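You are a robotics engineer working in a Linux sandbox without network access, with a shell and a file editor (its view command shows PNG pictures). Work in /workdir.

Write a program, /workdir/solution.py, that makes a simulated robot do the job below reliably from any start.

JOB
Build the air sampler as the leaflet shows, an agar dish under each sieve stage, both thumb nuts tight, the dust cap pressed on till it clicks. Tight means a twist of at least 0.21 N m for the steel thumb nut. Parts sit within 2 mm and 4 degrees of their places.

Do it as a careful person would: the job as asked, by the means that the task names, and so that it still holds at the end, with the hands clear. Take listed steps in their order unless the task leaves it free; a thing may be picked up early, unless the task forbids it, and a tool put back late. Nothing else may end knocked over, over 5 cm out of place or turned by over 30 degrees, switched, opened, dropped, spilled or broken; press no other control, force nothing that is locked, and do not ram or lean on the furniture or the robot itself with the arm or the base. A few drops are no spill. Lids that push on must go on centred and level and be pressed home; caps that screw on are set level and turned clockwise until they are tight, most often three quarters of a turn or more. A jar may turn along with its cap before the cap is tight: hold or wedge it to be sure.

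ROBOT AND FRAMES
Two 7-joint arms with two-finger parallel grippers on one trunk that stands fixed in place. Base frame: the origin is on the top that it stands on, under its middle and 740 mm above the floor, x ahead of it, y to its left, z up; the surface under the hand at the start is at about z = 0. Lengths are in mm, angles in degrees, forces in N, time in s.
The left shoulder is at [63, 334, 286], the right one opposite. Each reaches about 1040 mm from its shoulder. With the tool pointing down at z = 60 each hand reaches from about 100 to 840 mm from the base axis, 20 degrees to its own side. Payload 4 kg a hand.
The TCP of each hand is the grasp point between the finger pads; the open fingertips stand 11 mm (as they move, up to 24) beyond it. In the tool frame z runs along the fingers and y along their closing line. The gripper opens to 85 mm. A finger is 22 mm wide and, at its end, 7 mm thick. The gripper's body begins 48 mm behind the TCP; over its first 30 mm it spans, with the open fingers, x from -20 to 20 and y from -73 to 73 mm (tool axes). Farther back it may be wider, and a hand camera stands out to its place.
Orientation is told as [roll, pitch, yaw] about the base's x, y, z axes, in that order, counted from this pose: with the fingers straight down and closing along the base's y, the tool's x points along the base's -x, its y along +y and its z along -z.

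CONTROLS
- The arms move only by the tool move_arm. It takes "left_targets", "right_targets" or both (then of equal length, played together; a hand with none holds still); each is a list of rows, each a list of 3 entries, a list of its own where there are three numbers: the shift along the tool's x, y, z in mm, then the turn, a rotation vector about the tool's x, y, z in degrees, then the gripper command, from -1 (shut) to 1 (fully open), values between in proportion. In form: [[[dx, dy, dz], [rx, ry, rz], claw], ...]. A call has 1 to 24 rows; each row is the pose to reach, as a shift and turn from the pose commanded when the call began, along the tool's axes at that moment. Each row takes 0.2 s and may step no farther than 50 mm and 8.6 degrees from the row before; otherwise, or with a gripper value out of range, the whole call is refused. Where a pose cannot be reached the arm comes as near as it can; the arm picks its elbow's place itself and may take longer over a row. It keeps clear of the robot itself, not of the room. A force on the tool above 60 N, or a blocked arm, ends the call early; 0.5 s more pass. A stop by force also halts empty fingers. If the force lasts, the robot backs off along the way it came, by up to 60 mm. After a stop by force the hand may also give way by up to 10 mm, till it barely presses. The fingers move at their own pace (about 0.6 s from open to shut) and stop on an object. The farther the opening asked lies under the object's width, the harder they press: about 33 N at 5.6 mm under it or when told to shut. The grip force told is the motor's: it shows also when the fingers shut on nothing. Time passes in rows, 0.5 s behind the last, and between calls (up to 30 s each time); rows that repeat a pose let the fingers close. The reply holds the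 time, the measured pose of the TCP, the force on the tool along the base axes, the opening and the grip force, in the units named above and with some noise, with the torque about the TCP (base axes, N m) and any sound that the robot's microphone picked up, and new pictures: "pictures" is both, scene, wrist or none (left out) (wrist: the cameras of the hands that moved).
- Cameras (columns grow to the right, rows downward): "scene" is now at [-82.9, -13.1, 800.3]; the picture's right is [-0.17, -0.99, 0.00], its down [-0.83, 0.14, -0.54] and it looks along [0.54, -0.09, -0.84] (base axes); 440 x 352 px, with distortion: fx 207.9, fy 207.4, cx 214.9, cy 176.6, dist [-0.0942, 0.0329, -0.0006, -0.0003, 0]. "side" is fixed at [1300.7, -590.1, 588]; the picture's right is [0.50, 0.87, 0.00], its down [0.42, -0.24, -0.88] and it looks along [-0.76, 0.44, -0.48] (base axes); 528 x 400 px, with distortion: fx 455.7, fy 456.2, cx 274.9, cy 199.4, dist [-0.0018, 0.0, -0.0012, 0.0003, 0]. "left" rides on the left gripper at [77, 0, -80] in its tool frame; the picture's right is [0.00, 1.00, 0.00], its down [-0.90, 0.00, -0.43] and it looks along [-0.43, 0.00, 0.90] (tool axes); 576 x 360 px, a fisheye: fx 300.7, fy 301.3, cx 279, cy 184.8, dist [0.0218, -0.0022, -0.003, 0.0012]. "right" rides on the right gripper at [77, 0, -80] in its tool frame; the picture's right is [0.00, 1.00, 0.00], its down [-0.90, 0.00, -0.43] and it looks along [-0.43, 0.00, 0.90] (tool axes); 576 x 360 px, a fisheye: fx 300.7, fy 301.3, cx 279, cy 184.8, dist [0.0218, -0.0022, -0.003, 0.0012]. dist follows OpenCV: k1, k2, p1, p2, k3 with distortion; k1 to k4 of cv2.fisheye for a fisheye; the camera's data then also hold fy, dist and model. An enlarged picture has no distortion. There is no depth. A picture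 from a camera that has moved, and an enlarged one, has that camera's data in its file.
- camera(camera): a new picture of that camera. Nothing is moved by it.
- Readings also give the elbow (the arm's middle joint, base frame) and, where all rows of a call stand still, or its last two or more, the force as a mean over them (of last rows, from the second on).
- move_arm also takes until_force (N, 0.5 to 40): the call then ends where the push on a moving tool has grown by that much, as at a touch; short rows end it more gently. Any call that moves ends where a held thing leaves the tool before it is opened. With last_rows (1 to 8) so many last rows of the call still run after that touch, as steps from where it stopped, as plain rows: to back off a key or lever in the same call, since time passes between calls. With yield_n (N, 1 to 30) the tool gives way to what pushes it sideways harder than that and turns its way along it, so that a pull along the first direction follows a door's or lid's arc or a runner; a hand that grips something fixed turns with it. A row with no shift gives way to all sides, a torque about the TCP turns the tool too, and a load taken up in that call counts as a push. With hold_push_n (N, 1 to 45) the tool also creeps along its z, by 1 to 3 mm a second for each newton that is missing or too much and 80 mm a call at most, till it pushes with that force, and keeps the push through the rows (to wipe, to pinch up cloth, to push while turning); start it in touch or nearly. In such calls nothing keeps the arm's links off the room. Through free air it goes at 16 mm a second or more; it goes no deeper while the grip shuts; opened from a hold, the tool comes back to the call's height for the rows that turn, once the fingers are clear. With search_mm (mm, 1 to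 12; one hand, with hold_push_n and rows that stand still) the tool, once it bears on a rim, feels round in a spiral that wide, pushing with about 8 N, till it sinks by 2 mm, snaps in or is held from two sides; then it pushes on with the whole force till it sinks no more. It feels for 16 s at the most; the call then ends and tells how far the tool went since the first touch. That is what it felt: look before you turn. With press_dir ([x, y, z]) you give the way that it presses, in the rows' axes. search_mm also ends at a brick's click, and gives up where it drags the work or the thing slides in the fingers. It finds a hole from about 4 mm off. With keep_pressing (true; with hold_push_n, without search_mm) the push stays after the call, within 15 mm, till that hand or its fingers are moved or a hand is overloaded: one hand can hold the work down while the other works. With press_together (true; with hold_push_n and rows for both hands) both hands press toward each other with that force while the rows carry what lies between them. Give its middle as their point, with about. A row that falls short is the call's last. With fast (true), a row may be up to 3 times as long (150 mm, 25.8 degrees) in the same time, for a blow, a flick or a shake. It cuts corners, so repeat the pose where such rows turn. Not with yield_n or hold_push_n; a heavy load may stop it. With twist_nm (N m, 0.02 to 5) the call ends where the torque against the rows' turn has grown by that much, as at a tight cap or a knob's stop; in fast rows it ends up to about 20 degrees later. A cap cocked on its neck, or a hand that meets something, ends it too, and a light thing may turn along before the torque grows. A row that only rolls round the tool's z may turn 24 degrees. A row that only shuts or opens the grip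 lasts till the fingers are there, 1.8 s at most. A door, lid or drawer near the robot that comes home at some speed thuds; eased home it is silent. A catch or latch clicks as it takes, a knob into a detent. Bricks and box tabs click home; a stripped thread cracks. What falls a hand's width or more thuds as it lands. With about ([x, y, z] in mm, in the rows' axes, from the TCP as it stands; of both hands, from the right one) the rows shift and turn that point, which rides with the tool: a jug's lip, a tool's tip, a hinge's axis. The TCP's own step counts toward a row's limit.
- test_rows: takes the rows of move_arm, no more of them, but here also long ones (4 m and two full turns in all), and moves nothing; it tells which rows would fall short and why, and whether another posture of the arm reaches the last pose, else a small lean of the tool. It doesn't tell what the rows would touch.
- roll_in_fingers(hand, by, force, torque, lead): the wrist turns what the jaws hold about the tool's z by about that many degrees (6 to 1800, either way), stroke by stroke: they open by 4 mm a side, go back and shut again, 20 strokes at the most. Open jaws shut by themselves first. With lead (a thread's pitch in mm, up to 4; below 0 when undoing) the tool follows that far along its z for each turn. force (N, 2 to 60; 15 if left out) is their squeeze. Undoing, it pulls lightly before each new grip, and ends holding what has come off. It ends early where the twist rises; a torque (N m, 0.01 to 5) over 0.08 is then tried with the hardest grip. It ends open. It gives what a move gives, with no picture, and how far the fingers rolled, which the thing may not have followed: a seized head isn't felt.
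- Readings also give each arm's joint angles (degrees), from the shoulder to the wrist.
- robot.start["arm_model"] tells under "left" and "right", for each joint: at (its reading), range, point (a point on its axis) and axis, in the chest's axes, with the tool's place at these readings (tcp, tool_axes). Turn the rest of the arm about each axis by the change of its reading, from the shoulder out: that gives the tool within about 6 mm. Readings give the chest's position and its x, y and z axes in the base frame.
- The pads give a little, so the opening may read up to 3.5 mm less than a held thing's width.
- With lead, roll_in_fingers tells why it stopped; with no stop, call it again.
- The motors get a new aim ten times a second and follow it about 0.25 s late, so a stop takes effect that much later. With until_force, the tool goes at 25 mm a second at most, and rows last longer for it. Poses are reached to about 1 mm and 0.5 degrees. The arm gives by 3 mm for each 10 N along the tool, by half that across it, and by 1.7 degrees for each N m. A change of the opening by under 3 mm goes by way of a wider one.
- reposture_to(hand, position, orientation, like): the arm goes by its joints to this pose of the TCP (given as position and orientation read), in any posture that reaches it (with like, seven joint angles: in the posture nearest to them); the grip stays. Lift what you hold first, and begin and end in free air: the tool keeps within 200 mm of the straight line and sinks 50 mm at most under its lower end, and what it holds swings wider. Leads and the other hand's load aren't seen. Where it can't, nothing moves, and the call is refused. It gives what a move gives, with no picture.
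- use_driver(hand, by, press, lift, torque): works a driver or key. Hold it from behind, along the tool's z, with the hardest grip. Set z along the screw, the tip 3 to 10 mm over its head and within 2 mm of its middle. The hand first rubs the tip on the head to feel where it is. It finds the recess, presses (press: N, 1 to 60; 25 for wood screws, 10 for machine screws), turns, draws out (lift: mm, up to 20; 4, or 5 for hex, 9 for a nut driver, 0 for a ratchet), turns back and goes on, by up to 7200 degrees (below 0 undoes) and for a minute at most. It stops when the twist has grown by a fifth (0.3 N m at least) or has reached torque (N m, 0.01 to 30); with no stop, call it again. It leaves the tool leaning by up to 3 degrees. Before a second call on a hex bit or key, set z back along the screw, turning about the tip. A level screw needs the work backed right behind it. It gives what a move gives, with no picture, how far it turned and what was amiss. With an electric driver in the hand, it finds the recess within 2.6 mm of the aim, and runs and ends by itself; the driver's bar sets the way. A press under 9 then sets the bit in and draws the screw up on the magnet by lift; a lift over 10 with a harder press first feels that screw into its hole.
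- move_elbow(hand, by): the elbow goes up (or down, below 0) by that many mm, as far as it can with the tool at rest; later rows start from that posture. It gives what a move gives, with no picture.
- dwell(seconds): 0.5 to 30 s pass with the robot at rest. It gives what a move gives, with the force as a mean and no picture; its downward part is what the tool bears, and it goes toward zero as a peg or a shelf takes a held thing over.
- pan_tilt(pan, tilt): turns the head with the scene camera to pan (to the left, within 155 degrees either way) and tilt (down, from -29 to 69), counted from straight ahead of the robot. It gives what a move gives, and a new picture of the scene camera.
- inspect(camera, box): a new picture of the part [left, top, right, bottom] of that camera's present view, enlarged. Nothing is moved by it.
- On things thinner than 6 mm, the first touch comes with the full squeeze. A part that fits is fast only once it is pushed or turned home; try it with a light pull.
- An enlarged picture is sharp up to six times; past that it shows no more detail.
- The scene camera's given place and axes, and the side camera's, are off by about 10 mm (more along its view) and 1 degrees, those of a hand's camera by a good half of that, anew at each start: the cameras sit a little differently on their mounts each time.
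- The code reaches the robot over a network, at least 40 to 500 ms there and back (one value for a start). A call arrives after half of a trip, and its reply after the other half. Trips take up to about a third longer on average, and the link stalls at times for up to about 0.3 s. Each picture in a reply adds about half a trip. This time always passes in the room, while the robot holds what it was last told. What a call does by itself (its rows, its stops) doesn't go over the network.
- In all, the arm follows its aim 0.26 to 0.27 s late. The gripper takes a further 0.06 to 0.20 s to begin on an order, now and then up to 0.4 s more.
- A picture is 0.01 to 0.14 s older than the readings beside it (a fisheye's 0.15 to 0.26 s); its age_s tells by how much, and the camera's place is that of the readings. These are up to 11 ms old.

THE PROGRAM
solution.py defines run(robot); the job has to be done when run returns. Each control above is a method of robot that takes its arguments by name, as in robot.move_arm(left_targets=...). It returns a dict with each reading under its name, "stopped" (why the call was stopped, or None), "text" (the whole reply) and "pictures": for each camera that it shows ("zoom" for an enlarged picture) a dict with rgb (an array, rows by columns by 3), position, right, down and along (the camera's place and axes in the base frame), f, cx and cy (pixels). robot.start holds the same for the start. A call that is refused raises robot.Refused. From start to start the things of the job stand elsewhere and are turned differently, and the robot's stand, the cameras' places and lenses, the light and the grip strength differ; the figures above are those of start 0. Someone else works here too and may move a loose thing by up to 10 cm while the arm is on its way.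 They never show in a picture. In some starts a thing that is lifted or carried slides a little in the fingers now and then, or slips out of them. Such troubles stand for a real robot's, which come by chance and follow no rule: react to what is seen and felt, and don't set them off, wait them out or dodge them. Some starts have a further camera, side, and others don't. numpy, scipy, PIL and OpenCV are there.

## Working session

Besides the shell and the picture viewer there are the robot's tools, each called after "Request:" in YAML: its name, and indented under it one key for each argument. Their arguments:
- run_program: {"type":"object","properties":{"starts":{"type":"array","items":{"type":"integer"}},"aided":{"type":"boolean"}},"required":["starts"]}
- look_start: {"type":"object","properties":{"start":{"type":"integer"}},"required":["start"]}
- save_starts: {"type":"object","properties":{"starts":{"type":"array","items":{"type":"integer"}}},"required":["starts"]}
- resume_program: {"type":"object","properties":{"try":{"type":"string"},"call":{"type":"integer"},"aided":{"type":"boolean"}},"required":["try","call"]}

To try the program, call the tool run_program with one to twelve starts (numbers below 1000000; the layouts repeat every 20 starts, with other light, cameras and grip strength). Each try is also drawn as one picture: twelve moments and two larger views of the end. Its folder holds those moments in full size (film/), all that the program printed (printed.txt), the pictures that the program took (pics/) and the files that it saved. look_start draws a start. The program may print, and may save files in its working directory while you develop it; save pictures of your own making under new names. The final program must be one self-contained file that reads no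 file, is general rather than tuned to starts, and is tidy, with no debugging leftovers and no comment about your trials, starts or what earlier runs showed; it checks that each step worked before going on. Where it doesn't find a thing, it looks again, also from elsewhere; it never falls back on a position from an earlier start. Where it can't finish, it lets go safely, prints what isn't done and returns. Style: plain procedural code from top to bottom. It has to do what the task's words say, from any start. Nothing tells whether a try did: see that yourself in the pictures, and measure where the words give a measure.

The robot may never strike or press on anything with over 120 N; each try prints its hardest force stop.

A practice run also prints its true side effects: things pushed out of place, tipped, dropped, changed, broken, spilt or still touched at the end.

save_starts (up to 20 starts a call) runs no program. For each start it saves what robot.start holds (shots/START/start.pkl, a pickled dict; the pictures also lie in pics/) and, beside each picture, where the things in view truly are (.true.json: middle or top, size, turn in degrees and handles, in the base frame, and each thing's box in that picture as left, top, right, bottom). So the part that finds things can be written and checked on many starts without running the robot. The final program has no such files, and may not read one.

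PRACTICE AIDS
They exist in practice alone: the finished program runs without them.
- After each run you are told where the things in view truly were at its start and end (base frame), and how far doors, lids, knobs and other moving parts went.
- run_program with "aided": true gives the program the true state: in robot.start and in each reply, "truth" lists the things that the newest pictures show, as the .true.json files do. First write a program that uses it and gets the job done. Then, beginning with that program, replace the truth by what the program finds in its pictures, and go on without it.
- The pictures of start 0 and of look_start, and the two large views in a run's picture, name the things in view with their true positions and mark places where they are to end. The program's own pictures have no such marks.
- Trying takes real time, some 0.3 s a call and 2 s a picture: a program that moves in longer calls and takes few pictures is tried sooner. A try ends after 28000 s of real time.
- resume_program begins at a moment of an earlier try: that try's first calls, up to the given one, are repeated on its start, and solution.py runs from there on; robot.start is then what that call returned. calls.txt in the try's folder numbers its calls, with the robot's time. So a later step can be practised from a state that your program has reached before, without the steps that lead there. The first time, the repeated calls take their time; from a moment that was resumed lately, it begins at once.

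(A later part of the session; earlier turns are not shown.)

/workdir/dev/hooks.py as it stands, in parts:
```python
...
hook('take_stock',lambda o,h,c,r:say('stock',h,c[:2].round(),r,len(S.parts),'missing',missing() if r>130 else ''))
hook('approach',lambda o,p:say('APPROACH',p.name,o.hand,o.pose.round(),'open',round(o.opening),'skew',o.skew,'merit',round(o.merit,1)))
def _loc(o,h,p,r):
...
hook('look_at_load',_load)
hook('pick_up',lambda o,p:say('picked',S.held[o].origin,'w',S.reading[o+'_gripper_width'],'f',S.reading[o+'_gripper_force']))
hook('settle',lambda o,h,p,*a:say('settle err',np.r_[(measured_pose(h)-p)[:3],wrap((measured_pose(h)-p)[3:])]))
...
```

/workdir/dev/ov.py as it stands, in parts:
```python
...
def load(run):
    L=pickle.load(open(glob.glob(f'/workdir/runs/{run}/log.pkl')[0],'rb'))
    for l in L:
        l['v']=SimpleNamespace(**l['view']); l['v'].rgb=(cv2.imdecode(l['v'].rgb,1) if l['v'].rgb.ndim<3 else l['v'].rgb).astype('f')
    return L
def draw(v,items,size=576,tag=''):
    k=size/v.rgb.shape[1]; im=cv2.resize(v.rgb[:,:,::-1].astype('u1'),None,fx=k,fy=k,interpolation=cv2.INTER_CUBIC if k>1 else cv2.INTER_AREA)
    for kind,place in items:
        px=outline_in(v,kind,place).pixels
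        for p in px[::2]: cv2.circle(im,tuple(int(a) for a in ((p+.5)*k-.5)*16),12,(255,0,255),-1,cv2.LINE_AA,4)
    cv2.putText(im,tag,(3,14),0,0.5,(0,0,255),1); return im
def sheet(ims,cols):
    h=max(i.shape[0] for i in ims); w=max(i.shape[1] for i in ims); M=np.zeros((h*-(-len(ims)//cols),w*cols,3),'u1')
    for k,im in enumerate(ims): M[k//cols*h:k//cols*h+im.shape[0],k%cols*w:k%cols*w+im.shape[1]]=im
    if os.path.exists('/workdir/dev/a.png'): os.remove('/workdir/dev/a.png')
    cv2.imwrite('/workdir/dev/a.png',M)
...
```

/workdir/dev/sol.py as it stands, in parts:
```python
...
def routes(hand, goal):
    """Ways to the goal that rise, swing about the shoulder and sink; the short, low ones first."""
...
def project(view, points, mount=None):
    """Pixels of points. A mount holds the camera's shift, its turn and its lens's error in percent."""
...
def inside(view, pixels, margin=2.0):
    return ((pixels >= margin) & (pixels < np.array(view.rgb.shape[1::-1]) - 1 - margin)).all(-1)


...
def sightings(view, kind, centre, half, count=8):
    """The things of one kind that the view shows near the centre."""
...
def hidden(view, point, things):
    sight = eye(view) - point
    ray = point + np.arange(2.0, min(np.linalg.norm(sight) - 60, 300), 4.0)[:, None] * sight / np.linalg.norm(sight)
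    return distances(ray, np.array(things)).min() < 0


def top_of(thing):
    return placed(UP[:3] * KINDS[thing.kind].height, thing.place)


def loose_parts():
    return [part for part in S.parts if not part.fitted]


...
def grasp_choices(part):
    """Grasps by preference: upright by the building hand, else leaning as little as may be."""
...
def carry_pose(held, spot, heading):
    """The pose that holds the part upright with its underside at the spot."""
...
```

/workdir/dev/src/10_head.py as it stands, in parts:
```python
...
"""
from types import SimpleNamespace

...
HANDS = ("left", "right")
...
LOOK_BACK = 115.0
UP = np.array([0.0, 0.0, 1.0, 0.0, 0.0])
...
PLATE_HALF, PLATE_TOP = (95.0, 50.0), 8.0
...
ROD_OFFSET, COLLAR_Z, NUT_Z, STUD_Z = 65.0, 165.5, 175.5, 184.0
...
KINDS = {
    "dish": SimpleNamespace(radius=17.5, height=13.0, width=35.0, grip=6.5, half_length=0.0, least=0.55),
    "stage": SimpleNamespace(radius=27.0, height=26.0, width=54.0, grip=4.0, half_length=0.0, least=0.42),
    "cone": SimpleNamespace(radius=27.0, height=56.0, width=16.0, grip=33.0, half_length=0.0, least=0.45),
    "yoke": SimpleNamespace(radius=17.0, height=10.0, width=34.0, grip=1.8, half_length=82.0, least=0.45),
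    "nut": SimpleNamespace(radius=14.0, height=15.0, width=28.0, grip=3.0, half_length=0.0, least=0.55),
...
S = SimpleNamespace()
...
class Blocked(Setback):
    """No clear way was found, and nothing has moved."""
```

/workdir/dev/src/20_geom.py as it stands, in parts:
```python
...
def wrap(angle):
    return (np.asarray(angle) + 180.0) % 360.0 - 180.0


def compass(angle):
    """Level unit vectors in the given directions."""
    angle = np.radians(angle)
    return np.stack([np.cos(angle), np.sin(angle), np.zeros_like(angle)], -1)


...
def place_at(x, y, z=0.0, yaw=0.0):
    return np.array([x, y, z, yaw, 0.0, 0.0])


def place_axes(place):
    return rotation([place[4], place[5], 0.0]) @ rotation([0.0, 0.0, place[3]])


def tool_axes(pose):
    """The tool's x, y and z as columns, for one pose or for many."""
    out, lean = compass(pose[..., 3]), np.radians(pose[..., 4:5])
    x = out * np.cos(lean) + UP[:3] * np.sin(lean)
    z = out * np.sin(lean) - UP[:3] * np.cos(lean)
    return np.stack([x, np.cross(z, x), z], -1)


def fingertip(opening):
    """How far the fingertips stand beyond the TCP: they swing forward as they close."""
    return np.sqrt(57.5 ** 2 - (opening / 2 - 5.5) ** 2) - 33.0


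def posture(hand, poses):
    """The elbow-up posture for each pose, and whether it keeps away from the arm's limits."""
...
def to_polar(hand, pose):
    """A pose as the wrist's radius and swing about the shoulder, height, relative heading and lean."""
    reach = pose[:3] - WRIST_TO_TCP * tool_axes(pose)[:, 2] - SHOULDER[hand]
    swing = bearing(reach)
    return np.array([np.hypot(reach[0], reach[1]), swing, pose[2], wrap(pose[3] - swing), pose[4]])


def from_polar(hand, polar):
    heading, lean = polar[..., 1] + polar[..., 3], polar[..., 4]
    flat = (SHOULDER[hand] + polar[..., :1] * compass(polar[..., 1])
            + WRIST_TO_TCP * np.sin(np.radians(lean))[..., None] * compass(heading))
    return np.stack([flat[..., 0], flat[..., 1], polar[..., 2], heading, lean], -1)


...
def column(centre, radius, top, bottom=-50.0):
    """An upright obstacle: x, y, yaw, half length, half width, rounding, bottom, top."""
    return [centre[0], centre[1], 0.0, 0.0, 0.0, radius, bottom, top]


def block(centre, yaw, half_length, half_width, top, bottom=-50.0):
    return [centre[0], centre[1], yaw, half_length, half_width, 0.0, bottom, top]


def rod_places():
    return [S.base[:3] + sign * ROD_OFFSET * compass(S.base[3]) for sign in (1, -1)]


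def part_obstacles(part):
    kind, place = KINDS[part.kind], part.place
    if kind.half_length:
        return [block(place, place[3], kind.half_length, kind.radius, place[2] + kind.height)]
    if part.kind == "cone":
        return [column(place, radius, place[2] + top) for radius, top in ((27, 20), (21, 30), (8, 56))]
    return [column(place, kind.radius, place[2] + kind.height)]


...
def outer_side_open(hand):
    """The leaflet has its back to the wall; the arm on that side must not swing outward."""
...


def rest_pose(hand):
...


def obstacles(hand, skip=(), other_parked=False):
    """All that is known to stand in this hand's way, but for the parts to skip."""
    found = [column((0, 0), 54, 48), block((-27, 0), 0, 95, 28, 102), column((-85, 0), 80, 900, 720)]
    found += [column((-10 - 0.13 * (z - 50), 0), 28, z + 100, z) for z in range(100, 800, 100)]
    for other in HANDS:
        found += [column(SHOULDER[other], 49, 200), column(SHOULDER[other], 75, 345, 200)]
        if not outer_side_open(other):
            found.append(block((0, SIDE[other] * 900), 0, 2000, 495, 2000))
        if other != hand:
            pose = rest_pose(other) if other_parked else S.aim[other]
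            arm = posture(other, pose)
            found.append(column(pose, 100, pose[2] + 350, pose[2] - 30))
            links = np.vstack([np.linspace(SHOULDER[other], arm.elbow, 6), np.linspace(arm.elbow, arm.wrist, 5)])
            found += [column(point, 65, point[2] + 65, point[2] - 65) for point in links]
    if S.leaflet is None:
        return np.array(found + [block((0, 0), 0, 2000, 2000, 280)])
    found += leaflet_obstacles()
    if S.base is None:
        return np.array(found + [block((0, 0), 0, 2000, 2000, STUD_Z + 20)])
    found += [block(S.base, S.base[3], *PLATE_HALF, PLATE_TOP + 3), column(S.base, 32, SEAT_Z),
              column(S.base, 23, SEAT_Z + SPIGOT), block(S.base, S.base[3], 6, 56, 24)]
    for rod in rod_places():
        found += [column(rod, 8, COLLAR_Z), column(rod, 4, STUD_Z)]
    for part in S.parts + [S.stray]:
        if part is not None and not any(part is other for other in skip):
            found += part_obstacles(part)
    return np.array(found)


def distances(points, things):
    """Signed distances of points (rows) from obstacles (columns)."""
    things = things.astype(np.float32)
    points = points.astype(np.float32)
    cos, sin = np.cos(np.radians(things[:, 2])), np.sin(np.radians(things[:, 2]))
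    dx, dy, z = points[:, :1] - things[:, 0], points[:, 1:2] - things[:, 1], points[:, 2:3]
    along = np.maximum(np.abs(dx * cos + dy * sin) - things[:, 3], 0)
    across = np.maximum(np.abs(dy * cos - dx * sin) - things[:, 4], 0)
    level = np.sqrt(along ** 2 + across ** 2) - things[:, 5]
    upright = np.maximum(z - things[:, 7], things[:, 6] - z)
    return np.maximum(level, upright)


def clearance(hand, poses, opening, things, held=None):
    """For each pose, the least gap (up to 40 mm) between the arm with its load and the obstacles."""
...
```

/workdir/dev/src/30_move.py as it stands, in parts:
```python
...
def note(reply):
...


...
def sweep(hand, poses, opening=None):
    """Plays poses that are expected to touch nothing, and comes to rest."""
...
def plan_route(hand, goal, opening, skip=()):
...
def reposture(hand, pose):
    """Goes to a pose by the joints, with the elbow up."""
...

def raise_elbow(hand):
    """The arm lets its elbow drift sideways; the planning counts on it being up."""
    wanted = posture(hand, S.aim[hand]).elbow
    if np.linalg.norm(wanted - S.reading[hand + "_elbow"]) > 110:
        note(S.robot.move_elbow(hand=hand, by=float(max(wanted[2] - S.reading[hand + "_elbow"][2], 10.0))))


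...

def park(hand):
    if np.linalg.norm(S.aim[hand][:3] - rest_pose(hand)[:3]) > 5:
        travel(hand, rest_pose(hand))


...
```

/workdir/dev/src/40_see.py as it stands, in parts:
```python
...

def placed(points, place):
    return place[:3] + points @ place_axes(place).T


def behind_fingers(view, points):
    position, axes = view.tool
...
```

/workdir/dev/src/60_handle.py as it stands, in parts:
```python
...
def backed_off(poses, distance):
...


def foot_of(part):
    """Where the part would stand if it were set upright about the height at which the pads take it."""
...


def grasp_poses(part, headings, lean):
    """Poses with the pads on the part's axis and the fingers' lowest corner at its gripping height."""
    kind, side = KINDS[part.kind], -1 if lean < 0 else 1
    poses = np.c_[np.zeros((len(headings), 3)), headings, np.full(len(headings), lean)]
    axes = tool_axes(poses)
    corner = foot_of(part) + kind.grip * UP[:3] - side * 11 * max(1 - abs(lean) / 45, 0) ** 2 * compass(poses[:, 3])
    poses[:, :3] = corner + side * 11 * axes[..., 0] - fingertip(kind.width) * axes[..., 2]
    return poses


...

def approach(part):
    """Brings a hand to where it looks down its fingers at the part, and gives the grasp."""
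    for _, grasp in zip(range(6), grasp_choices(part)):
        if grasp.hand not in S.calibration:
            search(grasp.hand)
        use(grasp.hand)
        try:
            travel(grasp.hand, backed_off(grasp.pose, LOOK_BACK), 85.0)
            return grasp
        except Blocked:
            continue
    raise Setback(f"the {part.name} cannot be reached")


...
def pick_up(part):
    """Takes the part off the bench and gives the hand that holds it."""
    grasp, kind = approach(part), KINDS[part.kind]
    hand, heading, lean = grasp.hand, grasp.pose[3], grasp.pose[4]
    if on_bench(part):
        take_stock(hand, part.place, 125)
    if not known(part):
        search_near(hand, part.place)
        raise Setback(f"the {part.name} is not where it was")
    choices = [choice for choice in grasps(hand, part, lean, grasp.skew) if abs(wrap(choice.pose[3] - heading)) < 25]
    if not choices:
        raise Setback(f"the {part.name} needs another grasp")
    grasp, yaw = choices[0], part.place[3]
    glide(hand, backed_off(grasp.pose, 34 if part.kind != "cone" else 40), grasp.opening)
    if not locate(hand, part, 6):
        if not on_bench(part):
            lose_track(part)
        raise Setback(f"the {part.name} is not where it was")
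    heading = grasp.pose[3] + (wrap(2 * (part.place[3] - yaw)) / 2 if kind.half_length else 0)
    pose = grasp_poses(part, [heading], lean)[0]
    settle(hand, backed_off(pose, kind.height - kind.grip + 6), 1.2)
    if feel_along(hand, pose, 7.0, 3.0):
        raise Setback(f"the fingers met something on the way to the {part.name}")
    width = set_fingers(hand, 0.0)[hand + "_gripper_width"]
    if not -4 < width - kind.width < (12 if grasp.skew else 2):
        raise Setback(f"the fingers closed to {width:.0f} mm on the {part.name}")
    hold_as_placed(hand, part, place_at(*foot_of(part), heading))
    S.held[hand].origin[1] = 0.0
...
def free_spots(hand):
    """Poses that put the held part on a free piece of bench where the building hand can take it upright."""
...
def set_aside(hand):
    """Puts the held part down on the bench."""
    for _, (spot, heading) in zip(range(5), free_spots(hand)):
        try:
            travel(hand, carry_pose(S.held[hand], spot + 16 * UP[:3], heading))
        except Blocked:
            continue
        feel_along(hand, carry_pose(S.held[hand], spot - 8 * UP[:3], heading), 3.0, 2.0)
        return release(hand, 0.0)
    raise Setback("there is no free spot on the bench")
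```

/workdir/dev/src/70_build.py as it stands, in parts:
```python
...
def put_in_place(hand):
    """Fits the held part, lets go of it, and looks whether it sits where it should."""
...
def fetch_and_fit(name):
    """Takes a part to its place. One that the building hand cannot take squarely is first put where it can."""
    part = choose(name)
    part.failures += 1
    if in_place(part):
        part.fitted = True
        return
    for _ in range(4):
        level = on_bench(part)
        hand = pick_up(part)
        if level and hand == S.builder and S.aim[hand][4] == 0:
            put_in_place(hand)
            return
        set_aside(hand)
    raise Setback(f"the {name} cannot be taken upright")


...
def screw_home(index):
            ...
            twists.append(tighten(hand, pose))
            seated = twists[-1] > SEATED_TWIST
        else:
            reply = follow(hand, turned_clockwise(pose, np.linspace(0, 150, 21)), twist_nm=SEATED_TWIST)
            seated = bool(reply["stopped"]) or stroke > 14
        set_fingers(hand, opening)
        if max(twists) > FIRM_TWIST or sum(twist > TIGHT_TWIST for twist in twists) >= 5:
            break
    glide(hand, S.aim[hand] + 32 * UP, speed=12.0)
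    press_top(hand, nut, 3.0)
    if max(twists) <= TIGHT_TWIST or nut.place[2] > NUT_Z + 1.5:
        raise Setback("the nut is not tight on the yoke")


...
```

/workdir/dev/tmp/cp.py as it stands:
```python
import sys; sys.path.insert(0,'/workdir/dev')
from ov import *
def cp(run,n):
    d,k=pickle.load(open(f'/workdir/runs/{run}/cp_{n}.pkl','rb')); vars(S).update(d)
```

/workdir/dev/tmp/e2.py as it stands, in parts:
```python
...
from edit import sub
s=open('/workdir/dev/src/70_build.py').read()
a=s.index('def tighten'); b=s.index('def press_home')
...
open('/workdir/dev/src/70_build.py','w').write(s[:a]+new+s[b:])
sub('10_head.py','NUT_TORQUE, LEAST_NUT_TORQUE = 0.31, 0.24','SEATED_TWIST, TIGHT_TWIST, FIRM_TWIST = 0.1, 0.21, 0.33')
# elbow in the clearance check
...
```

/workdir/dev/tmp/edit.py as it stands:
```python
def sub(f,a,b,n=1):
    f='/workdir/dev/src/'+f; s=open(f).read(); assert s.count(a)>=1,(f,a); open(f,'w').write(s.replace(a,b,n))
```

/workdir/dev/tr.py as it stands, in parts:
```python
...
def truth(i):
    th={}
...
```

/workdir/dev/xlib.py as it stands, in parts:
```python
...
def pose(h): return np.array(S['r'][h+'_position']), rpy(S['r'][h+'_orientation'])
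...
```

```bash
cd /workdir/dev; cat tr.py; ls ../shots | tr '\n' ' '; grep -n "skip" src/*.py | cut -c1-140; python3 - <<'EOF'
import sys; sys.path.insert(0,'/workdir/dev/tmp')
from cp import *
for r in sorted(glob.glob('runs/018_*')+glob.glob('runs/017_*')+glob.glob('runs/015_*')):
    c=sorted(glob.glob(r+'/cp_*.pkl'),key=lambda f:int(f.split('_')[-1][:-4]))
    if c:
        d,k=pickle.load(open(c[0],'rb')); print(r[5:],int(r.split('start')[1])%20,d['base'][[0,1,3]].round(),d['leaflet'][[0,1,3]].round(),d['builder'],len(d['parts']))
EOF
```

```text
import pickle,json,glob,numpy as np
def truth(i):
    th={}
    for f in glob.glob(f'shots/{i}/pics/*.true.json'):
        for t in json.load(open(f))['things']:
            th[(t['name'],tuple(t['centre']))]=t
    return list(th.values())
if __name__=='__main__':
  for i in range(20):
    s=pickle.load(open(f'shots/{i}/start.pkl','rb'))
    T=truth(i)
    print(i,len(T),'L',s['left_position'],s['left_orientation'],'R',s['right_position'],s['right_orientation'],s['head pan, tilt'], 'sh',s['arm_model']['left']['point'][0],s['arm_model']['right']['point'][0], s['chest position'])
    print('   ','; '.join(f"{t['name'].split()[0] if 'sieve' in t['name'] else t['name'].split()[-1]} {int(t['centre'][0])},{int(t['centre'][1])}"+(f" y{int(t['yaw'])}" if t['name'].split()[-1] in('yoke','leaflet') else '') for t in sorted(T,key=lambda t:t['name'])))
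0 1 10 11 12 13 14 15 16 17 18 19 2 3 4 5 6 7 8 9 src/20_geom.py:165:def obstacles(hand, skip=(), other_parked=False):
src/20_geom.py:166:    """All that is known to stand in this hand's way, but for the parts to skip."""
src/20_geom.py:189:        if part is not None and not any(part is other for other in skip):
src/30_move.py:164:def plan_route(hand, goal, opening, skip=()):
src/30_move.py:165:    things, held = obstacles(hand, skip), S.held[hand]
src/30_move.py:200:def travel(hand, goal, opening=None, skip=()):
src/30_move.py:206:    path = plan_route(hand, goal, width, skip)
015_start21 1 [185.  49.  90.] [-120.  -24.   82.] right 15
015_start22 2 [ 549. -185.    0.] [498.  72. 345.] right 15
015_start23 3 [ 449. -184.    0.] [486.  84.  10.] right 15
015_start24 4 [ 550. -186.    0.] [420.  66.  12.] right 15
015_start26 6 [ 449. -186.    0.] [396. 120. 345.] right 15
015_start27 7 [185.  49.  90.] [-84. -18.  92.] right 15
015_start31 11 [ 499. -185.    0.] [420.  72. 358.] right 16
015_start38 18 [185. -50.  90.] [-108.  -84.   92.] left 15
017_start22 2 [ 549. -185.    0.] [498.  72. 345.] right 15
017_start23 3 [ 449. -184.    0.] [486.  84.  10.] right 15
017_start25 5 [ 351. -185.    0.] [324.  48.   2.] right 15
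017_start27 7 [185.  49.  90.] [-84. -18.  92.] right 16
017_start28 8 [ 446. -192.    0.] [450. 120. 352.] right 0
017_start29 9 [ 550. -186.    0.] [588.  18. 358.] right 15
017_start30 10 [ 450. -186.    0.] [468. 108.   2.] right 15
017_start32 12 [ 550. -186.    0.] [552. 108.  18.] right 15
017_start33 13 [ 185. -150.   90.] [-120. -168.  105.] left 15
017_start34 14 [ 549. -185.   -0.] [408.  -6. 352.] right 15
018_start37 17 [ 551. -186.    0.] [432.  18.   8.] right 15
018_start39 19 [ 449. -184.    0.] [510.  96. 352.] right 15
018_start41 1 [186.  49.  90.] [-114.  -24.   80.] right 15
018_start42 2 [ 550. -186.    0.] [504.  66. 348.] right 15
018_start43 3 [ 451. -185.    0.] [486.  78.  10.] right 16
018_start46 6 [ 451. -185.    0.] [420. 126. 345.] right 15
018_start47 7 [185.  49.  90.] [-96. -18.  92.] right 16
018_start48 8 [ 449. -186.    0.] [432. 114. 352.] right 15
018_start50 10 [ 449. -185.    0.] [468. 114.   2.] right 15
018_start53 13 [ 185. -150.   90.] [-114. -162.  102.] left 18
018_start55 15 [ 450. -186.    0.] [492. 114.  12.] right 16
018_start58 18 [186. -50.  90.] [-114.  -84.   95.] left 15
```

```bash
cd /workdir/dev; cat > tmp/e3.py <<'EOF'
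import sys; sys.path.insert(0,'/workdir/dev/tmp')
from edit import sub
sub('20_geom.py','''def part_obstacles(part):
    kind, place = KINDS[part.kind], part.place
    if kind.half_length:
        return [block(place, place[3], kind.half_length, kind.radius, place[2] + kind.height)]
    if part.kind == "cone":
        return [column(place, radius, place[2] + top) for radius, top in ((27, 20), (21, 30), (8, 56))]
    return [column(place, kind.radius, place[2] + kind.height)]
''','''def part_obstacles(part, bottom=-50.0):
    kind, place = KINDS[part.kind], part.place
    if kind.half_length:
        return [block(place, place[3], kind.half_length, kind.radius, place[2] + kind.height, bottom)]
    if part.kind == "cone":
        return [column(place, radius, place[2] + top, bottom) for radius, top in ((27, 20), (21, 30), (8, 56))]
    return [column(place, kind.radius, place[2] + kind.height, bottom)]
''')
sub('20_geom.py','found += part_obstacles(part)','found += part_obstacles(part, part.place[2] - 3 if part.fitted else -50.0)')
sub('30_move.py','''def plan_route(hand, goal, opening, skip=()):
    things, held = obstacles(hand, skip), S.held[hand]''','''def plan_route(hand, goal, opening):
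    things, held = obstacles(hand), S.held[hand]''')
s=open('/workdir/dev/src/30_move.py').read()
a=s.index('def raise_elbow'); b=s.index('def park')
new='''def raise_elbow(hand, drift):
    """The arm lets its elbow drift sideways; the planning counts on it being up."""
    wanted = posture(hand, S.aim[hand]).elbow
    if np.linalg.norm(wanted - S.reading[hand + "_elbow"]) > drift:
        note(S.robot.move_elbow(hand=hand, by=float(max(wanted[2] - S.reading[hand + "_elbow"][2], 10.0))))


def take_route(hand, goal, opening=None):
    """Takes the hand to a pose round all that is known to be in the way. By the wall, the elbow is watched closely."""
    if opening is None:
        opening = S.opening[hand]
    held = S.held[hand]
    path = plan_route(hand, goal, KINDS[held.part.kind].width if held else max(opening, S.opening[hand]))
    if path is None:
        raise Blocked(f"no clear way for the {hand} hand")
    pieces, drift = (1, 110.0) if outer_side_open(hand) else (1 + len(path) // 4, 35.0)
    for piece in np.array_split(path, pieces):
        sweep(hand, piece, opening)
        raise_elbow(hand, drift)


def travel(hand, goal, opening=None):
    """Takes a route to the pose. If that has turned the upper arm right round, it is turned back high up."""
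    take_route(hand, goal, opening)
    if S.held[hand] is None and abs(S.reading[hand + "_joint angles"][2]) > 100:
        high = from_polar(hand, np.array([330.0, np.clip(to_polar(hand, goal)[1], -65, 65), 420.0, 0.0, 0.0]))
        if plan_route(hand, high, S.opening[hand]) is not None:
            take_route(hand, high)
            reposture(hand, high)
            take_route(hand, goal)


'''
open('/workdir/dev/src/30_move.py','w').write(s[:a]+new+s[b:])
EOF
python3 tmp/e3.py; ./build.sh t_5.py
cat > tmp/q10.py <<'EOF'
from cp import *
from multiprocessing import Pool
cv2.setNumThreads(1)
CASES={'41':('018_start41',73),'53':('018_start53',None),'58':('018_start58',None),'25':('017_start25',None)}
def first(run):
    return min(int(f.split('_')[-1][:-4]) for f in glob.glob(f'runs/{run}/cp_*.pkl'))
def full_stack():
    P=lambda k,z,xy=None:SimpleNamespace(kind=k,name=k,fitted=True,place=place_at(*(S.base[:2] if xy is None else xy[:2]),z,S.base[3]))
    return [P('stage',30+21*i) for i in range(5)]+[P('cone',135),P('yoke',165.5)]
def job(a):
    key,kind,x,y=a; run=CASES[key][0]; cp(run,first(run)); S.parts=full_stack() if kind!='stage' else full_stack()[:4]
    part=SimpleNamespace(kind=kind,name=kind,place=place_at(x,y),fitted=False)
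    if distances(np.array([[x,y,4.],[x,y,20.]]),obstacles(S.builder,other_parked=True)).min()<KINDS[kind].radius+5: return ' '
    g=next(grasp_choices(part),None)
    if g is None: return '#'
    return '.' if g.hand==S.builder and g.pose[4]==0 and not getattr(g,'cramped',0) else 'c' if getattr(g,'cramped',0) else 'o'
if __name__=='__main__':
    xs=np.arange(300,19,-20); 
    with Pool(2) as p:
      for key in sys.argv[1].split(','):
        run=CASES[key][0]; cp(run,first(run)); ys=S.base[1]+np.arange(220,-221,-20); M=[]
        for kind in ('stage','nut'):
            R=p.map(job,[(key,kind,x,y) for x in xs for y in ys],4); M.append([''.join(R[i*len(ys):(i+1)*len(ys)]) for i in range(len(xs))])
        print(key,S.base[:2].round(),'y from',ys[0].round())
        for i,x in enumerate(xs): print(f'{x:4d}',' | '.join(m[i] for m in M))
EOF
cd tmp; time python3 q10.py 53,58
```

```text
1716 dev/sol.py
53 [ 185. -150.] y from 70.0
 300 .....................oo | .....................oo
 280 .....................oo | .....................oo
 260 ......           .....o | .......oooo oooo.....oo
 240 .....             ....o | ......           .....o
 220 .....             ....o | .....o           o....o
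 200 .....             ...oo | .....o           #...oo
 180 .....             ooooo | .....o           #ooooo
 160 .....             ooooo | .....o           #ooooo
 140 .....             #o oo | .....o           ##oooo
 120 ...oo                   | ......           ##   #
 100 .oooooo.... ..###       | .ooooo#.......oo##     
  80 .      o......ooo       | .o    #o......oo#      
  60 o      o......oo        | o#    #o......oo#      
  40         ......oo#       | o      o......oo#      
  20         ooo...oo#       | o       ooo...oo##     
58 [186. -50.] y from 170.0
 300 ....................... | .......................
 280 ....................... | .......................
 260 ......           ...... | .......oooo oooo.......
 240 o....             ..... | o.....           ......
 220 oo...             ..... | oo...o           o.....
 200 ooo..             ..... | ooo..o           o.....
 180 oooo.             ..... | oooo.o           o.....
 160 oooo.             ....o | oooo.o           o....o
 140 ooooo             ...oo | oooooo           #...oo
 120 ooooo             ..ooo | ooooo.           ...ooo
 100 ooooo.oo### .......ooo  | ooooo.o#####.......oooo
  80 oooooo      o......ooo  | ooooooo    oo......ooo 
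  60 oooooo      o......oo   | oooooo#    #o......oo# 
  40 ooooo        ......oo#  | oooooo      o......oo# 
  20 ooooo        ooo...oo#  | ooooo        ooo...oo##
real	4m56.305s
user	9m27.884s
sys	0m1.268s
```

```bash
cd /workdir/dev; python3 - <<'EOF'
import sys; sys.path.insert(0,'/workdir/dev/tmp')
from cp import *
L=load('018_start58'); ims=[]
for l in L:
    if l['why']=='calibrate' and len(ims)<2: S.mount[l['v'].camera]=L[30]['mount'] if L[30]['v'].camera==l['v'].camera else l['mount']; ims.append(draw(l['v'],[],480,str(l['n'])))
for l in L:
    if 318<l['n']<336 and len(ims)<4: ims.append(draw(l['v'],[],480,str(l['n'])+l['why']))
sheet(ims,4)
EOF
```

```text
(no output)
```

View /workdir/dev/a.png

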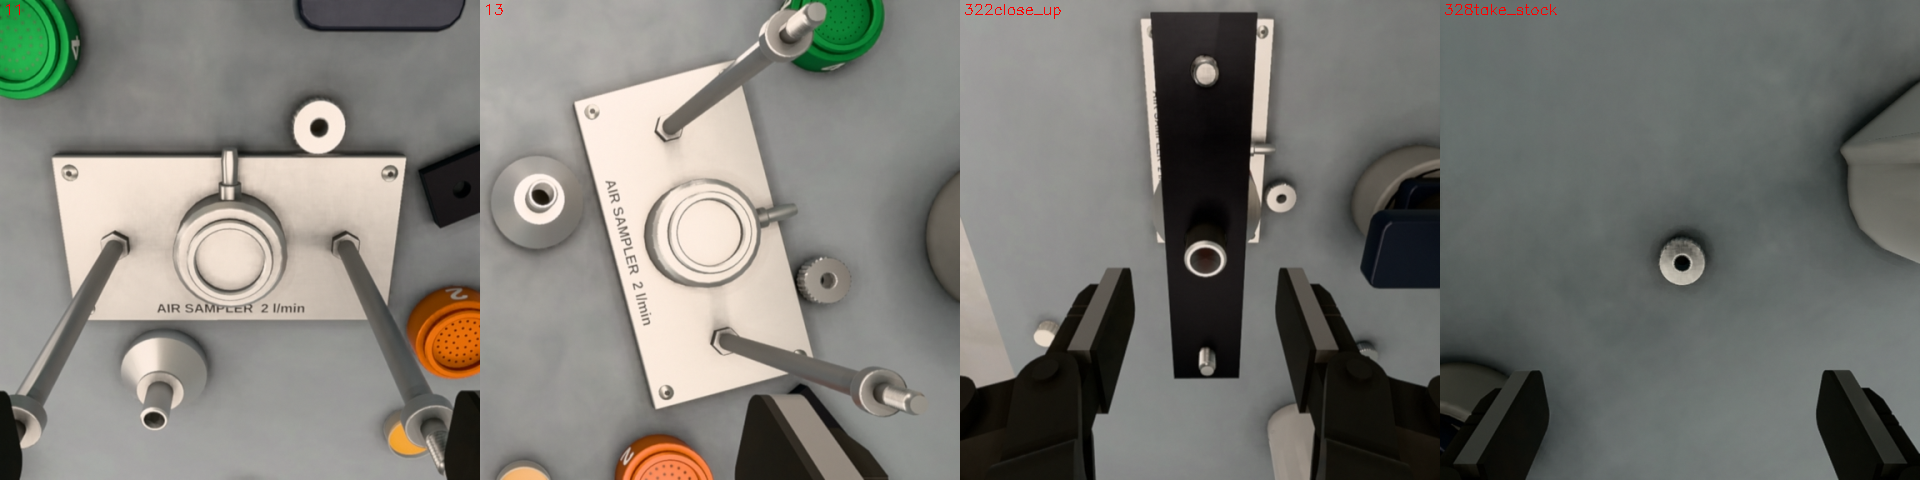

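```bash
cd /workdir/dev; cat > tmp/e4.py <<'EOF'
import sys; sys.path.insert(0,'/workdir/dev/tmp')
from edit import sub
s=open('/workdir/dev/src/60_handle.py').read()
a=s.index('def grasp_poses'); b=s.index('def approach')
new='''def grasp_poses(part, headings, lean, cramped=False):
    """Poses with the pads on the part's axis and the fingers' lowest corner at its gripping height."""
    kind, side = KINDS[part.kind], -1 if lean < 0 else 1
    grip = max(kind.grip, min(PLATE_TOP + 2, kind.height - 5)) if cramped else kind.grip
    poses = np.c_[np.zeros((len(headings), 3)), headings, np.full(len(headings), lean)]
    axes = tool_axes(poses)
    corner = foot_of(part) + grip * UP[:3] - side * 11 * max(1 - abs(lean) / 45, 0) ** 2 * compass(poses[:, 3])
    poses[:, :3] = corner + side * 11 * axes[..., 0] - fingertip(kind.width) * axes[..., 2]
    return poses


def grasps(hand, part, lean, skew=0, cramped=False):
    """Clear grasps of the part with this lean, the roomiest first.

    Skew turns the fingers off the yoke's length. A cramped grasp takes the part high up, with little room to spare.
    """
    kind, things = KINDS[part.kind], obstacles(hand, [part], other_parked=True)
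    headings = np.arange(0.0, 360, 5 if cramped else 10)
    if kind.half_length:
        headings = part.place[3] + np.unique([skew, -skew, 180 + skew, 180 - skew])
    width = kind.width / np.cos(np.radians(skew)) + 22 * np.tan(np.radians(skew))
    found = []
    for pose in grasp_poses(part, headings, lean, cramped):
        way = np.array([backed_off(pose, distance) for distance in (0, 20, 45, 80, LOOK_BACK)] + [pose + 45 * UP])
        arm = posture(hand, way)
        if not arm.good.all():
            continue
        for spare in (8, 5) if cramped else (16, 8):
            gap = min(clearance(hand, way, width + spare, things).min(), clearance(hand, way[4:5], 85.0, things)[0])
            if gap > (0.5 if cramped else 4):
                found.append(SimpleNamespace(hand=hand, pose=pose, opening=width + spare, skew=skew, cramped=cramped,
                                             merit=min(gap, 25) + spare - 0.06 * arm.turned[0] * (not cramped)))
                break
    return sorted(found, key=lambda grasp: -grasp.merit)


def grasp_choices(part):
    """Grasps by preference: upright by the building hand, else leaning as little as may be."""
    skews = (0, 15, 30, 42) if KINDS[part.kind].half_length else (0,)
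    leans = (0, 8, -8, 16, -16, 24, -24, 32, -32, 40, 48, 55)

    def effort(option):
        hand, lean, skew, cramped = option
        return abs(lean) + skew + 100 * cramped + (0 if hand == S.builder else 10 if outer_side_open(hand) else 200)

    for hand, lean, skew, cramped in sorted(product(HANDS, leans, skews, (False, True)), key=effort):
        yield from grasps(hand, part, lean, skew, cramped)[:3]


'''
open('/workdir/dev/src/60_handle.py','w').write(s[:a]+new+s[b:])
sub('10_head.py','from types import','from itertools import islice, product\nfrom types import')
sub('60_handle.py','for _, grasp in zip(range(6), grasp_choices(part)):','for grasp in islice(grasp_choices(part), 9):')
sub('60_handle.py','for _, (spot, heading) in zip(range(5), free_spots(hand)):','for spot, heading in islice(free_spots(hand), 5):')
sub('60_handle.py','''    choices = [choice for choice in grasps(hand, part, lean, grasp.skew) if abs(wrap(choice.pose[3] - heading)) < 25]''',
'''    choices = [choice for choice in grasps(hand, part, lean, grasp.skew, grasp.cramped)
               if abs(wrap(choice.pose[3] - heading)) < 25]''')
sub('60_handle.py','pose = grasp_poses(part, [heading], lean)[0]','pose = grasp_poses(part, [heading], lean, grasp.cramped)[0]')
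sub('60_handle.py','"""Takes the part off the bench and gives the hand that holds it."""','"""Takes the part off the bench and gives the grasp by which it is held."""')
sub('60_handle.py','''speed=12.0)
    return hand''','''speed=12.0)
    return grasp''')
sub('70_build.py','''        hand = pick_up(part)
        if level and hand == S.builder and S.aim[hand][4] == 0:
            put_in_place(hand)
            return
        set_aside(hand)''','''        grasp = pick_up(part)
        if level and grasp.hand == S.builder and grasp.pose[4] == 0 and not grasp.cramped:
            put_in_place(grasp.hand)
            return
        set_aside(grasp.hand)''')
sub('20_geom.py','''block(S.base, S.base[3], *PLATE_HALF, PLATE_TOP + 3)''','''block(S.base, S.base[3], *PLATE_HALF, PLATE_TOP + 0.5)''')
sub('20_geom.py','''    for rod in rod_places():
        found += [column(rod, 8, COLLAR_Z), column(rod, 4, STUD_Z)]''','''    found += [column(placed(np.array([x, y, 0]), S.base), 6, PLATE_TOP + 3) for x, y in product((-86, 86), (-41, 41))]
    for rod in rod_places():
        found += [column(rod, 8, COLLAR_Z), column(rod, 4, STUD_Z)]''')
sub('40_see.py','''def placed(points, place):
    return place[:3] + points @ place_axes(place).T


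''','')
sub('20_geom.py','def tool_axes','''def placed(points, place):
    return place[:3] + points @ place_axes(place).T


def tool_axes''')
EOF
python3 tmp/e4.py; sed -i "s/hook('pick_up',lambda o,p:say('picked',S.held\[o\].origin,'w',S.reading\[o+'_gripper_width'\],'f',S.reading\[o+'_gripper_force'\]))/hook('pick_up',lambda o,p:say('picked',S.held[o.hand].origin,'w',S.reading[o.hand+'_gripper_width'],'f',S.reading[o.hand+'_gripper_force']))/; s/'skew',o.skew,/'skew',o.skew,'CRAMPED'*o.cramped,/" hooks.py; ./build.sh t_5.py
cd tmp; sed -i 's/xs=np.arange(300,19,-20)/xs=np.arange(200,19,-20)/' q10.py; time python3 q10.py 53,58
```

```text
1723 dev/sol.py
Still running in the background as job /tmp/bash_jobs.1000/938b6af26efc (pid 8714).
```

```bash
cat /tmp/bash_jobs.1000/938b6af26efc/stdout; cd /workdir/dev/tmp; cat > q11.py <<'EOF'
from cp import *
cp('018_start58',334); hand='right'; print({h:S.aim[h].round() for h in HANDS}, rest_pose('left'))
spots=list(islice(free_spots(hand),8)); print([(s[:2],round(h)) for s,h in spots])
goal=carry_pose(S.held[hand],spots[0][0]+16*UP[:3],spots[0][1])
things,held=obstacles(hand),S.held[hand]; ends=np.array([S.aim[hand],goal]); eg=clearance(hand,ends,28,things,held); print(eg,to_polar(hand,ends[0]),to_polar(hand,goal))
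R=[]
for path in routes(hand,goal):
    fe=np.linalg.norm(path[:,None,:2]-ends[:,:2],axis=2); tu=np.abs(wrap(path[:,None,3]-ends[:,3])); w=np.minimum(22,(eg-3+0.1*fe+0.2*tu).min(1))
    ok=posture(hand,path).passable; g=clearance(hand,path,28,things,held); i=(g-w).argmin()
    each=[clearance(hand,path[i][None],28,t[None],held)[0] for t in things]
    R.append(((g-w).min(),ok.all(),path[i].round(),g[i].round(),things[np.argmin(each)][[0,1,5,6,7]].round(),path[~ok][:1].round()))
R.sort(key=lambda r:-r[0]); print(len(R),sum(r[1] for r in R))
for r in R[:4]+[r for r in R if r[1]][:4]: print(r)
EOF
python3 q11.py
```

```text
1723 dev/sol.py
53 [ 185. -150.] y from 70.0
 200 .....             ...oo | .....o           c...oo
 180 .....             ooooo | .....o           cooooo
 160 .....             ooooo | .....o           cooooo
 140 .....             co oo | .....o           ##oooo
 120 ...oo                   | ......           ##   #
 100 .oooooo.... .occ#       | .oooooc......oooc#     
  80 .      o......ooo       | .o    co......oo#      
  60 o      o......oo        | oc    co......ooc      
  40         ......ooc       | o      o......ooc      
  20         ooo...ooc       | o       ooo...ooc#     
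58 [186. -50.] y from 170.0
 200 ooo..             ..... | ooo..o           o.....
 180 oooo.             ..... | oooo.o           o.....
 160 oooo.             ....o | oooo.o           o....o
 140 ooooo             ...oo | oooooo           o...oo
 120 ooooo             ..ooo | ooooo.           ...ooo
 100 ooooo.ooocc .......ooo  | ooooo.occccc.......oooo
  80 oooooo      o......ooo  | ooooooo    co......ooo 
  60 oooooo      o......oo   | ooooooc    co......ooc 
  40 ooooo        ......ooc  | oooooo      o......oo# 
  20 ooooo        ooo...ooc  | ooooo        ooo...ooc#
{'left': array([244., 553., 419.,  50.,  -0.]), 'right': array([  6., 192.,  58., 140.,   8.])} [246.41 552.15 420.    50.     0.  ]
[(array([325.,   0.]), 51), (array([350.,  25.]), 51), (array([375.,  50.]), 50), (array([350.,   0.]), 49), (array([375.,  25.]), 48), (array([325., -25.]), 49), (array([325.,  25.]), 53), (array([350.,  50.]), 53)]
[18.96 40.  ] [493.77  92.25  58.3   47.58   8.3 ] [378.2   51.23  44.1    0.     8.3 ]
176 164
(np.float64(-5.43941497802736), np.True_, array([  6., 192., 104., 140.,   8.]), np.float64(11.0), array([ 60., 330.,  75., 200., 345.]), array([], shape=(0, 5), dtype=float64))
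(np.float64(-5.43941497802736), np.True_, array([  6., 192., 113., 140.,   8.]), np.float64(11.0), array([ 60., 330.,  75., 200., 345.]), array([], shape=(0, 5), dtype=float64))
(np.float64(-5.43941497802736), np.True_, array([  6., 192., 113., 140.,   8.]), np.float64(11.0), array([ 60., 330.,  75., 200., 345.]), array([], shape=(0, 5), dtype=float64))
(np.float64(-5.43941497802736), np.True_, array([  6., 192., 111., 140.,   8.]), np.float64(11.0), array([ 60., 330.,  75., 200., 345.]), array([], shape=(0, 5), dtype=float64))
(np.float64(-5.43941497802736), np.True_, array([  6., 192., 104., 140.,   8.]), np.float64(11.0), array([ 60., 330.,  75., 200., 345.]), array([], shape=(0, 5), dtype=float64))
(np.float64(-5.43941497802736), np.True_, array([  6., 192., 113., 140.,   8.]), np.float64(11.0), array([ 60., 330.,  75., 200., 345.]), array([], shape=(0, 5), dtype=float64))
(np.float64(-5.43941497802736), np.True_, array([  6., 192., 113., 140.,   8.]), np.float64(11.0), array([ 60., 330.,  75., 200., 345.]), array([], shape=(0, 5), dtype=float64))
(np.float64(-5.43941497802736), np.True_, array([  6., 192., 111., 140.,   8.]), np.float64(11.0), array([ 60., 330.,  75., 200., 345.]), array([], shape=(0, 5), dtype=float64))
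```

```bash
cd /workdir/dev/tmp; cat > q12.py <<'EOF'
from cp import *
for r in sorted(glob.glob('runs/018_*')+glob.glob('runs/017_*')+glob.glob('runs/015_*')+glob.glob('runs/025_*')):
    c=sorted(glob.glob(r+'/cp_*.pkl'),key=lambda f:int(f.split('_')[-1][:-4]))
    if not c: continue
    n=int(c[0].split('_')[-1][:-4]); cp(r[5:],n); T=truth(int(r.split('start')[1])%20)
    L=pickle.load(open(r+'/log.pkl','rb')) if os.path.exists(r+'/log.pkl') else []
    T=[t for l in L if l['n']<=n for t in l['truth']] or T
    out=[]; real=[]
    for p in S.parts:
        d=min([np.linalg.norm(np.array(t['centre'][:2])-p.place[:2]) for t in T if p.name in t['name']] or [999])
        if d>12: out.append((p.name,*p.place[:2].round(),round(float(p.score),2),distances(top_of(p)[None],obstacles(S.builder,loose_parts())).min().round()))
        else: real.append(p.score-KINDS[p.kind].least)
    print(r[5:],n,round(S.reading['time_s']),'min real margin',np.round(sorted(real)[:2],2),str(out).replace('np.float64','').replace('np.float32',''))
EOF
python3 q12.py; grep -E "stock|leaflet|calib" /workdir/runs/018_start53/printed.txt | head -50 | cut -c1-110
```

```text
015_start21 73 249 min real margin [0.15 0.17] []
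015_start22 39 136 min real margin [0.14 0.16] []
015_start23 38 114 min real margin [0.1  0.15] []
015_start24 44 156 min real margin [0.13 0.14] []
015_start26 37 115 min real margin [0.18 0.19] []
015_start27 79 275 min real margin [0.11 0.18] []
015_start31 41 148 min real margin [0.2  0.21] [('blue', (-119.0), (29.0), 0.43, (1.0))]
015_start38 65 235 min real margin [0.16 0.19] []
017_start22 42 148 min real margin [0.14 0.16] []
017_start23 41 127 min real margin [0.13 0.17] []
017_start25 41 132 min real margin [0.18 0.18] []
017_start27 82 293 min real margin [0.12 0.18] [('blue', (-105.0), (-28.0), 0.42, (0.0))]
017_start28 23 73 min real margin [] []
017_start29 47 174 min real margin [0.17 0.19] []
017_start30 40 124 min real margin [0.12 0.15] []
017_start32 48 146 min real margin [0.08 0.2 ] []
017_start33 81 295 min real margin [0.15 0.17] []
017_start34 38 119 min real margin [0.12 0.15] []
018_start37 35 125 min real margin [0.17 0.17] []
018_start39 35 127 min real margin [0.17 0.17] []
018_start41 73 280 min real margin [0.14 0.15] []
018_start42 39 147 min real margin [0.13 0.17] []
018_start43 38 127 min real margin [0.11 0.16] [('nut', (632.0), (140.0), 0.55, (0.0))]
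018_start46 34 114 min real margin [0.07 0.12] []
018_start47 72 292 min real margin [0.11 0.19] [('blue', (-107.0), (-30.0), 0.44, (0.0))]
018_start48 37 131 min real margin [0.17 0.19] []
018_start50 37 132 min real margin [0.15 0.16] []
018_start53 165 680 min real margin [0.21 0.24] [('nut', (-183.0), (-35.0), 0.55, (0.0)), ('blue', (-106.0), (30.0), 0.49, (2.0)), ('blue', (-406.0), (-322.0), 0.43, (113.0)), ('blue', (-106.0), (-29.0), 0.5, (1.0))]
018_start55 40 144 min real margin [0.18 0.18] [('blue', (-118.0), (30.0), 0.43, (2.0))]
018_start58 66 252 min real margin [0.17 0.18] []
025_start22 39 141 min real margin [0.14 0.16] []
025_start43 37 119 min real margin [0.13 0.13] []
#4 t18 leaflet [-114.  -162.   102.5]
#21 t76 calib left 5 [ 0.25 -4.8  -2.38 -0.33  0.03 -0.26 -0.27] [ 185.66 -149.7     0.01   90.12]
#35 t125 calib2 left 9 [ 0.3  -3.31 -2.73 -0.12  0.04 -0.26 -0.18] [ 185.43 -149.65   -0.     90.11]
#35 t125 leaflet [-114.  -162.   102.5]
#39 t137 stock left [40. 90.] 290 8 missing ['cone', 'dish', 'green', 'orange', 'red', 'yellow']
#41 t147 stock left [360.  90.] 290 12 missing ['green', 'orange', 'red', 'yellow']
#43 t157 stock left [680.  90.] 290 12 missing ['green', 'orange', 'red', 'yellow']
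#47 t174 stock left [ 40. 400.] 290 12 missing ['green', 'orange', 'red', 'yellow']
#50 t188 stock left [360. 400.] 290 12 missing ['green', 'orange', 'red', 'yellow']
#52 t197 stock left [680. 400.] 290 12 missing ['green', 'orange', 'red', 'yellow']
#54 t206 stock left [980.  90.] 290 12 missing ['green', 'orange', 'red', 'yellow']
#56 t215 stock left [980. 400.] 290 12 missing ['green', 'orange', 'red', 'yellow']
#70 t265 calib right 6 [-0.91 -0.69 -7.16 -0.   -0.2  -0.21 -0.29] [ 185.88 -149.52    0.01   90.12]
#72 t273 stock right [ 40. -90.] 290 15 missing ['red', 'yellow']
#74 t282 stock right [360. -90.] 290 16 missing ['red', 'yellow']
#78 t297 stock right [  40. -400.] 290 17 missing ['yellow']
#80 t306 stock right [ 360. -400.] 290 17 missing ['yellow']
#82 t315 stock right [680. -90.] 290 17 missing ['yellow']
#84 t324 stock right [ 680. -400.] 290 17 missing ['yellow']
#86 t333 stock right [980. -90.] 290 17 missing ['yellow']
#88 t341 stock right [ 980. -400.] 290 17 missing ['yellow']
#92 t358 stock left [200. -70.] 290 17 missing ['yellow']
#95 t372 stock left [-120.  -70.] 290 18 missing ['yellow']
#97 t382 stock left [520. -70.] 290 18 missing ['yellow']
#99 t392 stock left [200. 240.] 290 18 missing ['yellow']
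#101 t401 stock left [-120.  240.] 290 18 missing ['yellow']
#104 t413 stock left [520. 240.] 290 18 missing ['yellow']
#106 t421 stock left [820. -70.] 290 18 missing ['yellow']
#108 t429 stock left [820. 240.] 290 18 missing ['yellow']
#112 t445 stock right [ 200. -240.] 290 18 missing ['yellow']
#114 t454 stock right [200.  70.] 290 18 missing ['yellow']
#117 t467 stock right [-120. -240.] 290 18 missing ['yellow']
#120 t479 stock right [ 520. -240.] 290 18 missing ['yellow']
#122 t489 stock right [-120.   70.] 290 18 missing ['yellow']
#124 t498 stock right [520.  70.] 290 18 missing ['yellow']
#126 t507 stock right [ 820. -240.] 290 18 missing ['yellow']
#128 t516 stock right [820.  70.] 290 18 missing ['yellow']
#132 t533 stock left [120. 170.] 290 18 missing ['yellow']
#134 t542 stock left [440. 170.] 290 18 missing ['yellow']
#137 t555 stock left [120. 480.] 290 18 missing ['yellow']
#139 t566 stock left [760. 170.] 290 18 missing ['yellow']
#141 t575 stock left [440. 480.] 290 18 missing ['yellow']
#143 t584 stock left [760. 480.] 290 18 missing ['yellow']
#145 t592 stock left [1060.  170.] 290 18 missing ['yellow']
#147 t600 stock left [1060.  480.] 290 18 missing ['yellow']
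#150 t615 stock right [ 120. -170.] 290 18 missing ['yellow']
#152 t624 stock right [ 440. -170.] 290 18 missing ['yellow']
#155 t636 stock right [ 120. -480.] 290 18 missing ['yellow']
#157 t645 stock right [ 440. -480.] 290 18 missing ['yellow']
#159 t654 stock right [ 760. -170.] 290 18 missing ['yellow']
```

```bash
cd /workdir/dev/tmp; cat > q13.py <<'EOF'
from cp import *
cp('018_start53',165); L=load('018_start53')
y=[t for l in L for t in l['truth'] if 'yellow' in t['name']][0]; print(y['centre'],[(p.name,*p.place[:2].round().tolist()) for p in S.parts])
c=np.array(y['centre'])*[1,1,0]; ims=[]
for l in L:
    if l['why']=='take_stock' and l['n']<=165 and np.abs(l['target'][:2]-c[:2]).max()<300:
        v=l['v']; px=project(v,c+[0,0,20]); ok=inside(v,px)
        s=sightings(v,'stage',c,20,1)
        print(l['n'],v.camera,l['target'][:2],px.round(),ok,[(x.name,round(x.score,2)) for x in s],hidden(v,c+[0,0,26],obstacles(v.camera,loose_parts(),True)),v.position.round())
        if ok: ims.append(draw(v,[('stage',place_at(*c[:2]))],400,str(l['n'])))
sheet(ims[:8],4)
EOF
python3 q13.py
```

```text
[143.0, -567.0, 13.0] [('dish', 172.0, 68.0), ('dish', 182.0, 259.0), ('yoke', 40.0, 162.0), ('nut', -183.0, -35.0), ('cap', 321.0, 80.0), ('dish', 170.0, 344.0), ('red', 243.0, -466.0), ('orange', 165.0, -353.0), ('blue', 320.0, -344.0), ('dish', 304.0, -178.0), ('nut', 339.0, -75.0), ('cone', 390.0, -147.0), ('green', 101.0, -208.0), ('blue', -106.0, 30.0), ('blue', -406.0, -322.0), ('dish', 134.0, -4.0), ('blue', -106.0, -29.0), ('nut', 275.0, -74.0)]
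78 right [  40. -400.] [339. 113.] True [] False [ 156. -517.  419.]
80 right [ 360. -400.] [435. 488.] True [('yellow', np.float64(0.37))] False [ 333. -400.  449.]
155 right [ 120. -480.] [311. 220.] True [] False [ 156. -543.  446.]
157 right [ 440. -480.] [429. 529.] True [('yellow', np.float64(0.61))] False [ 415. -473.  448.]
```

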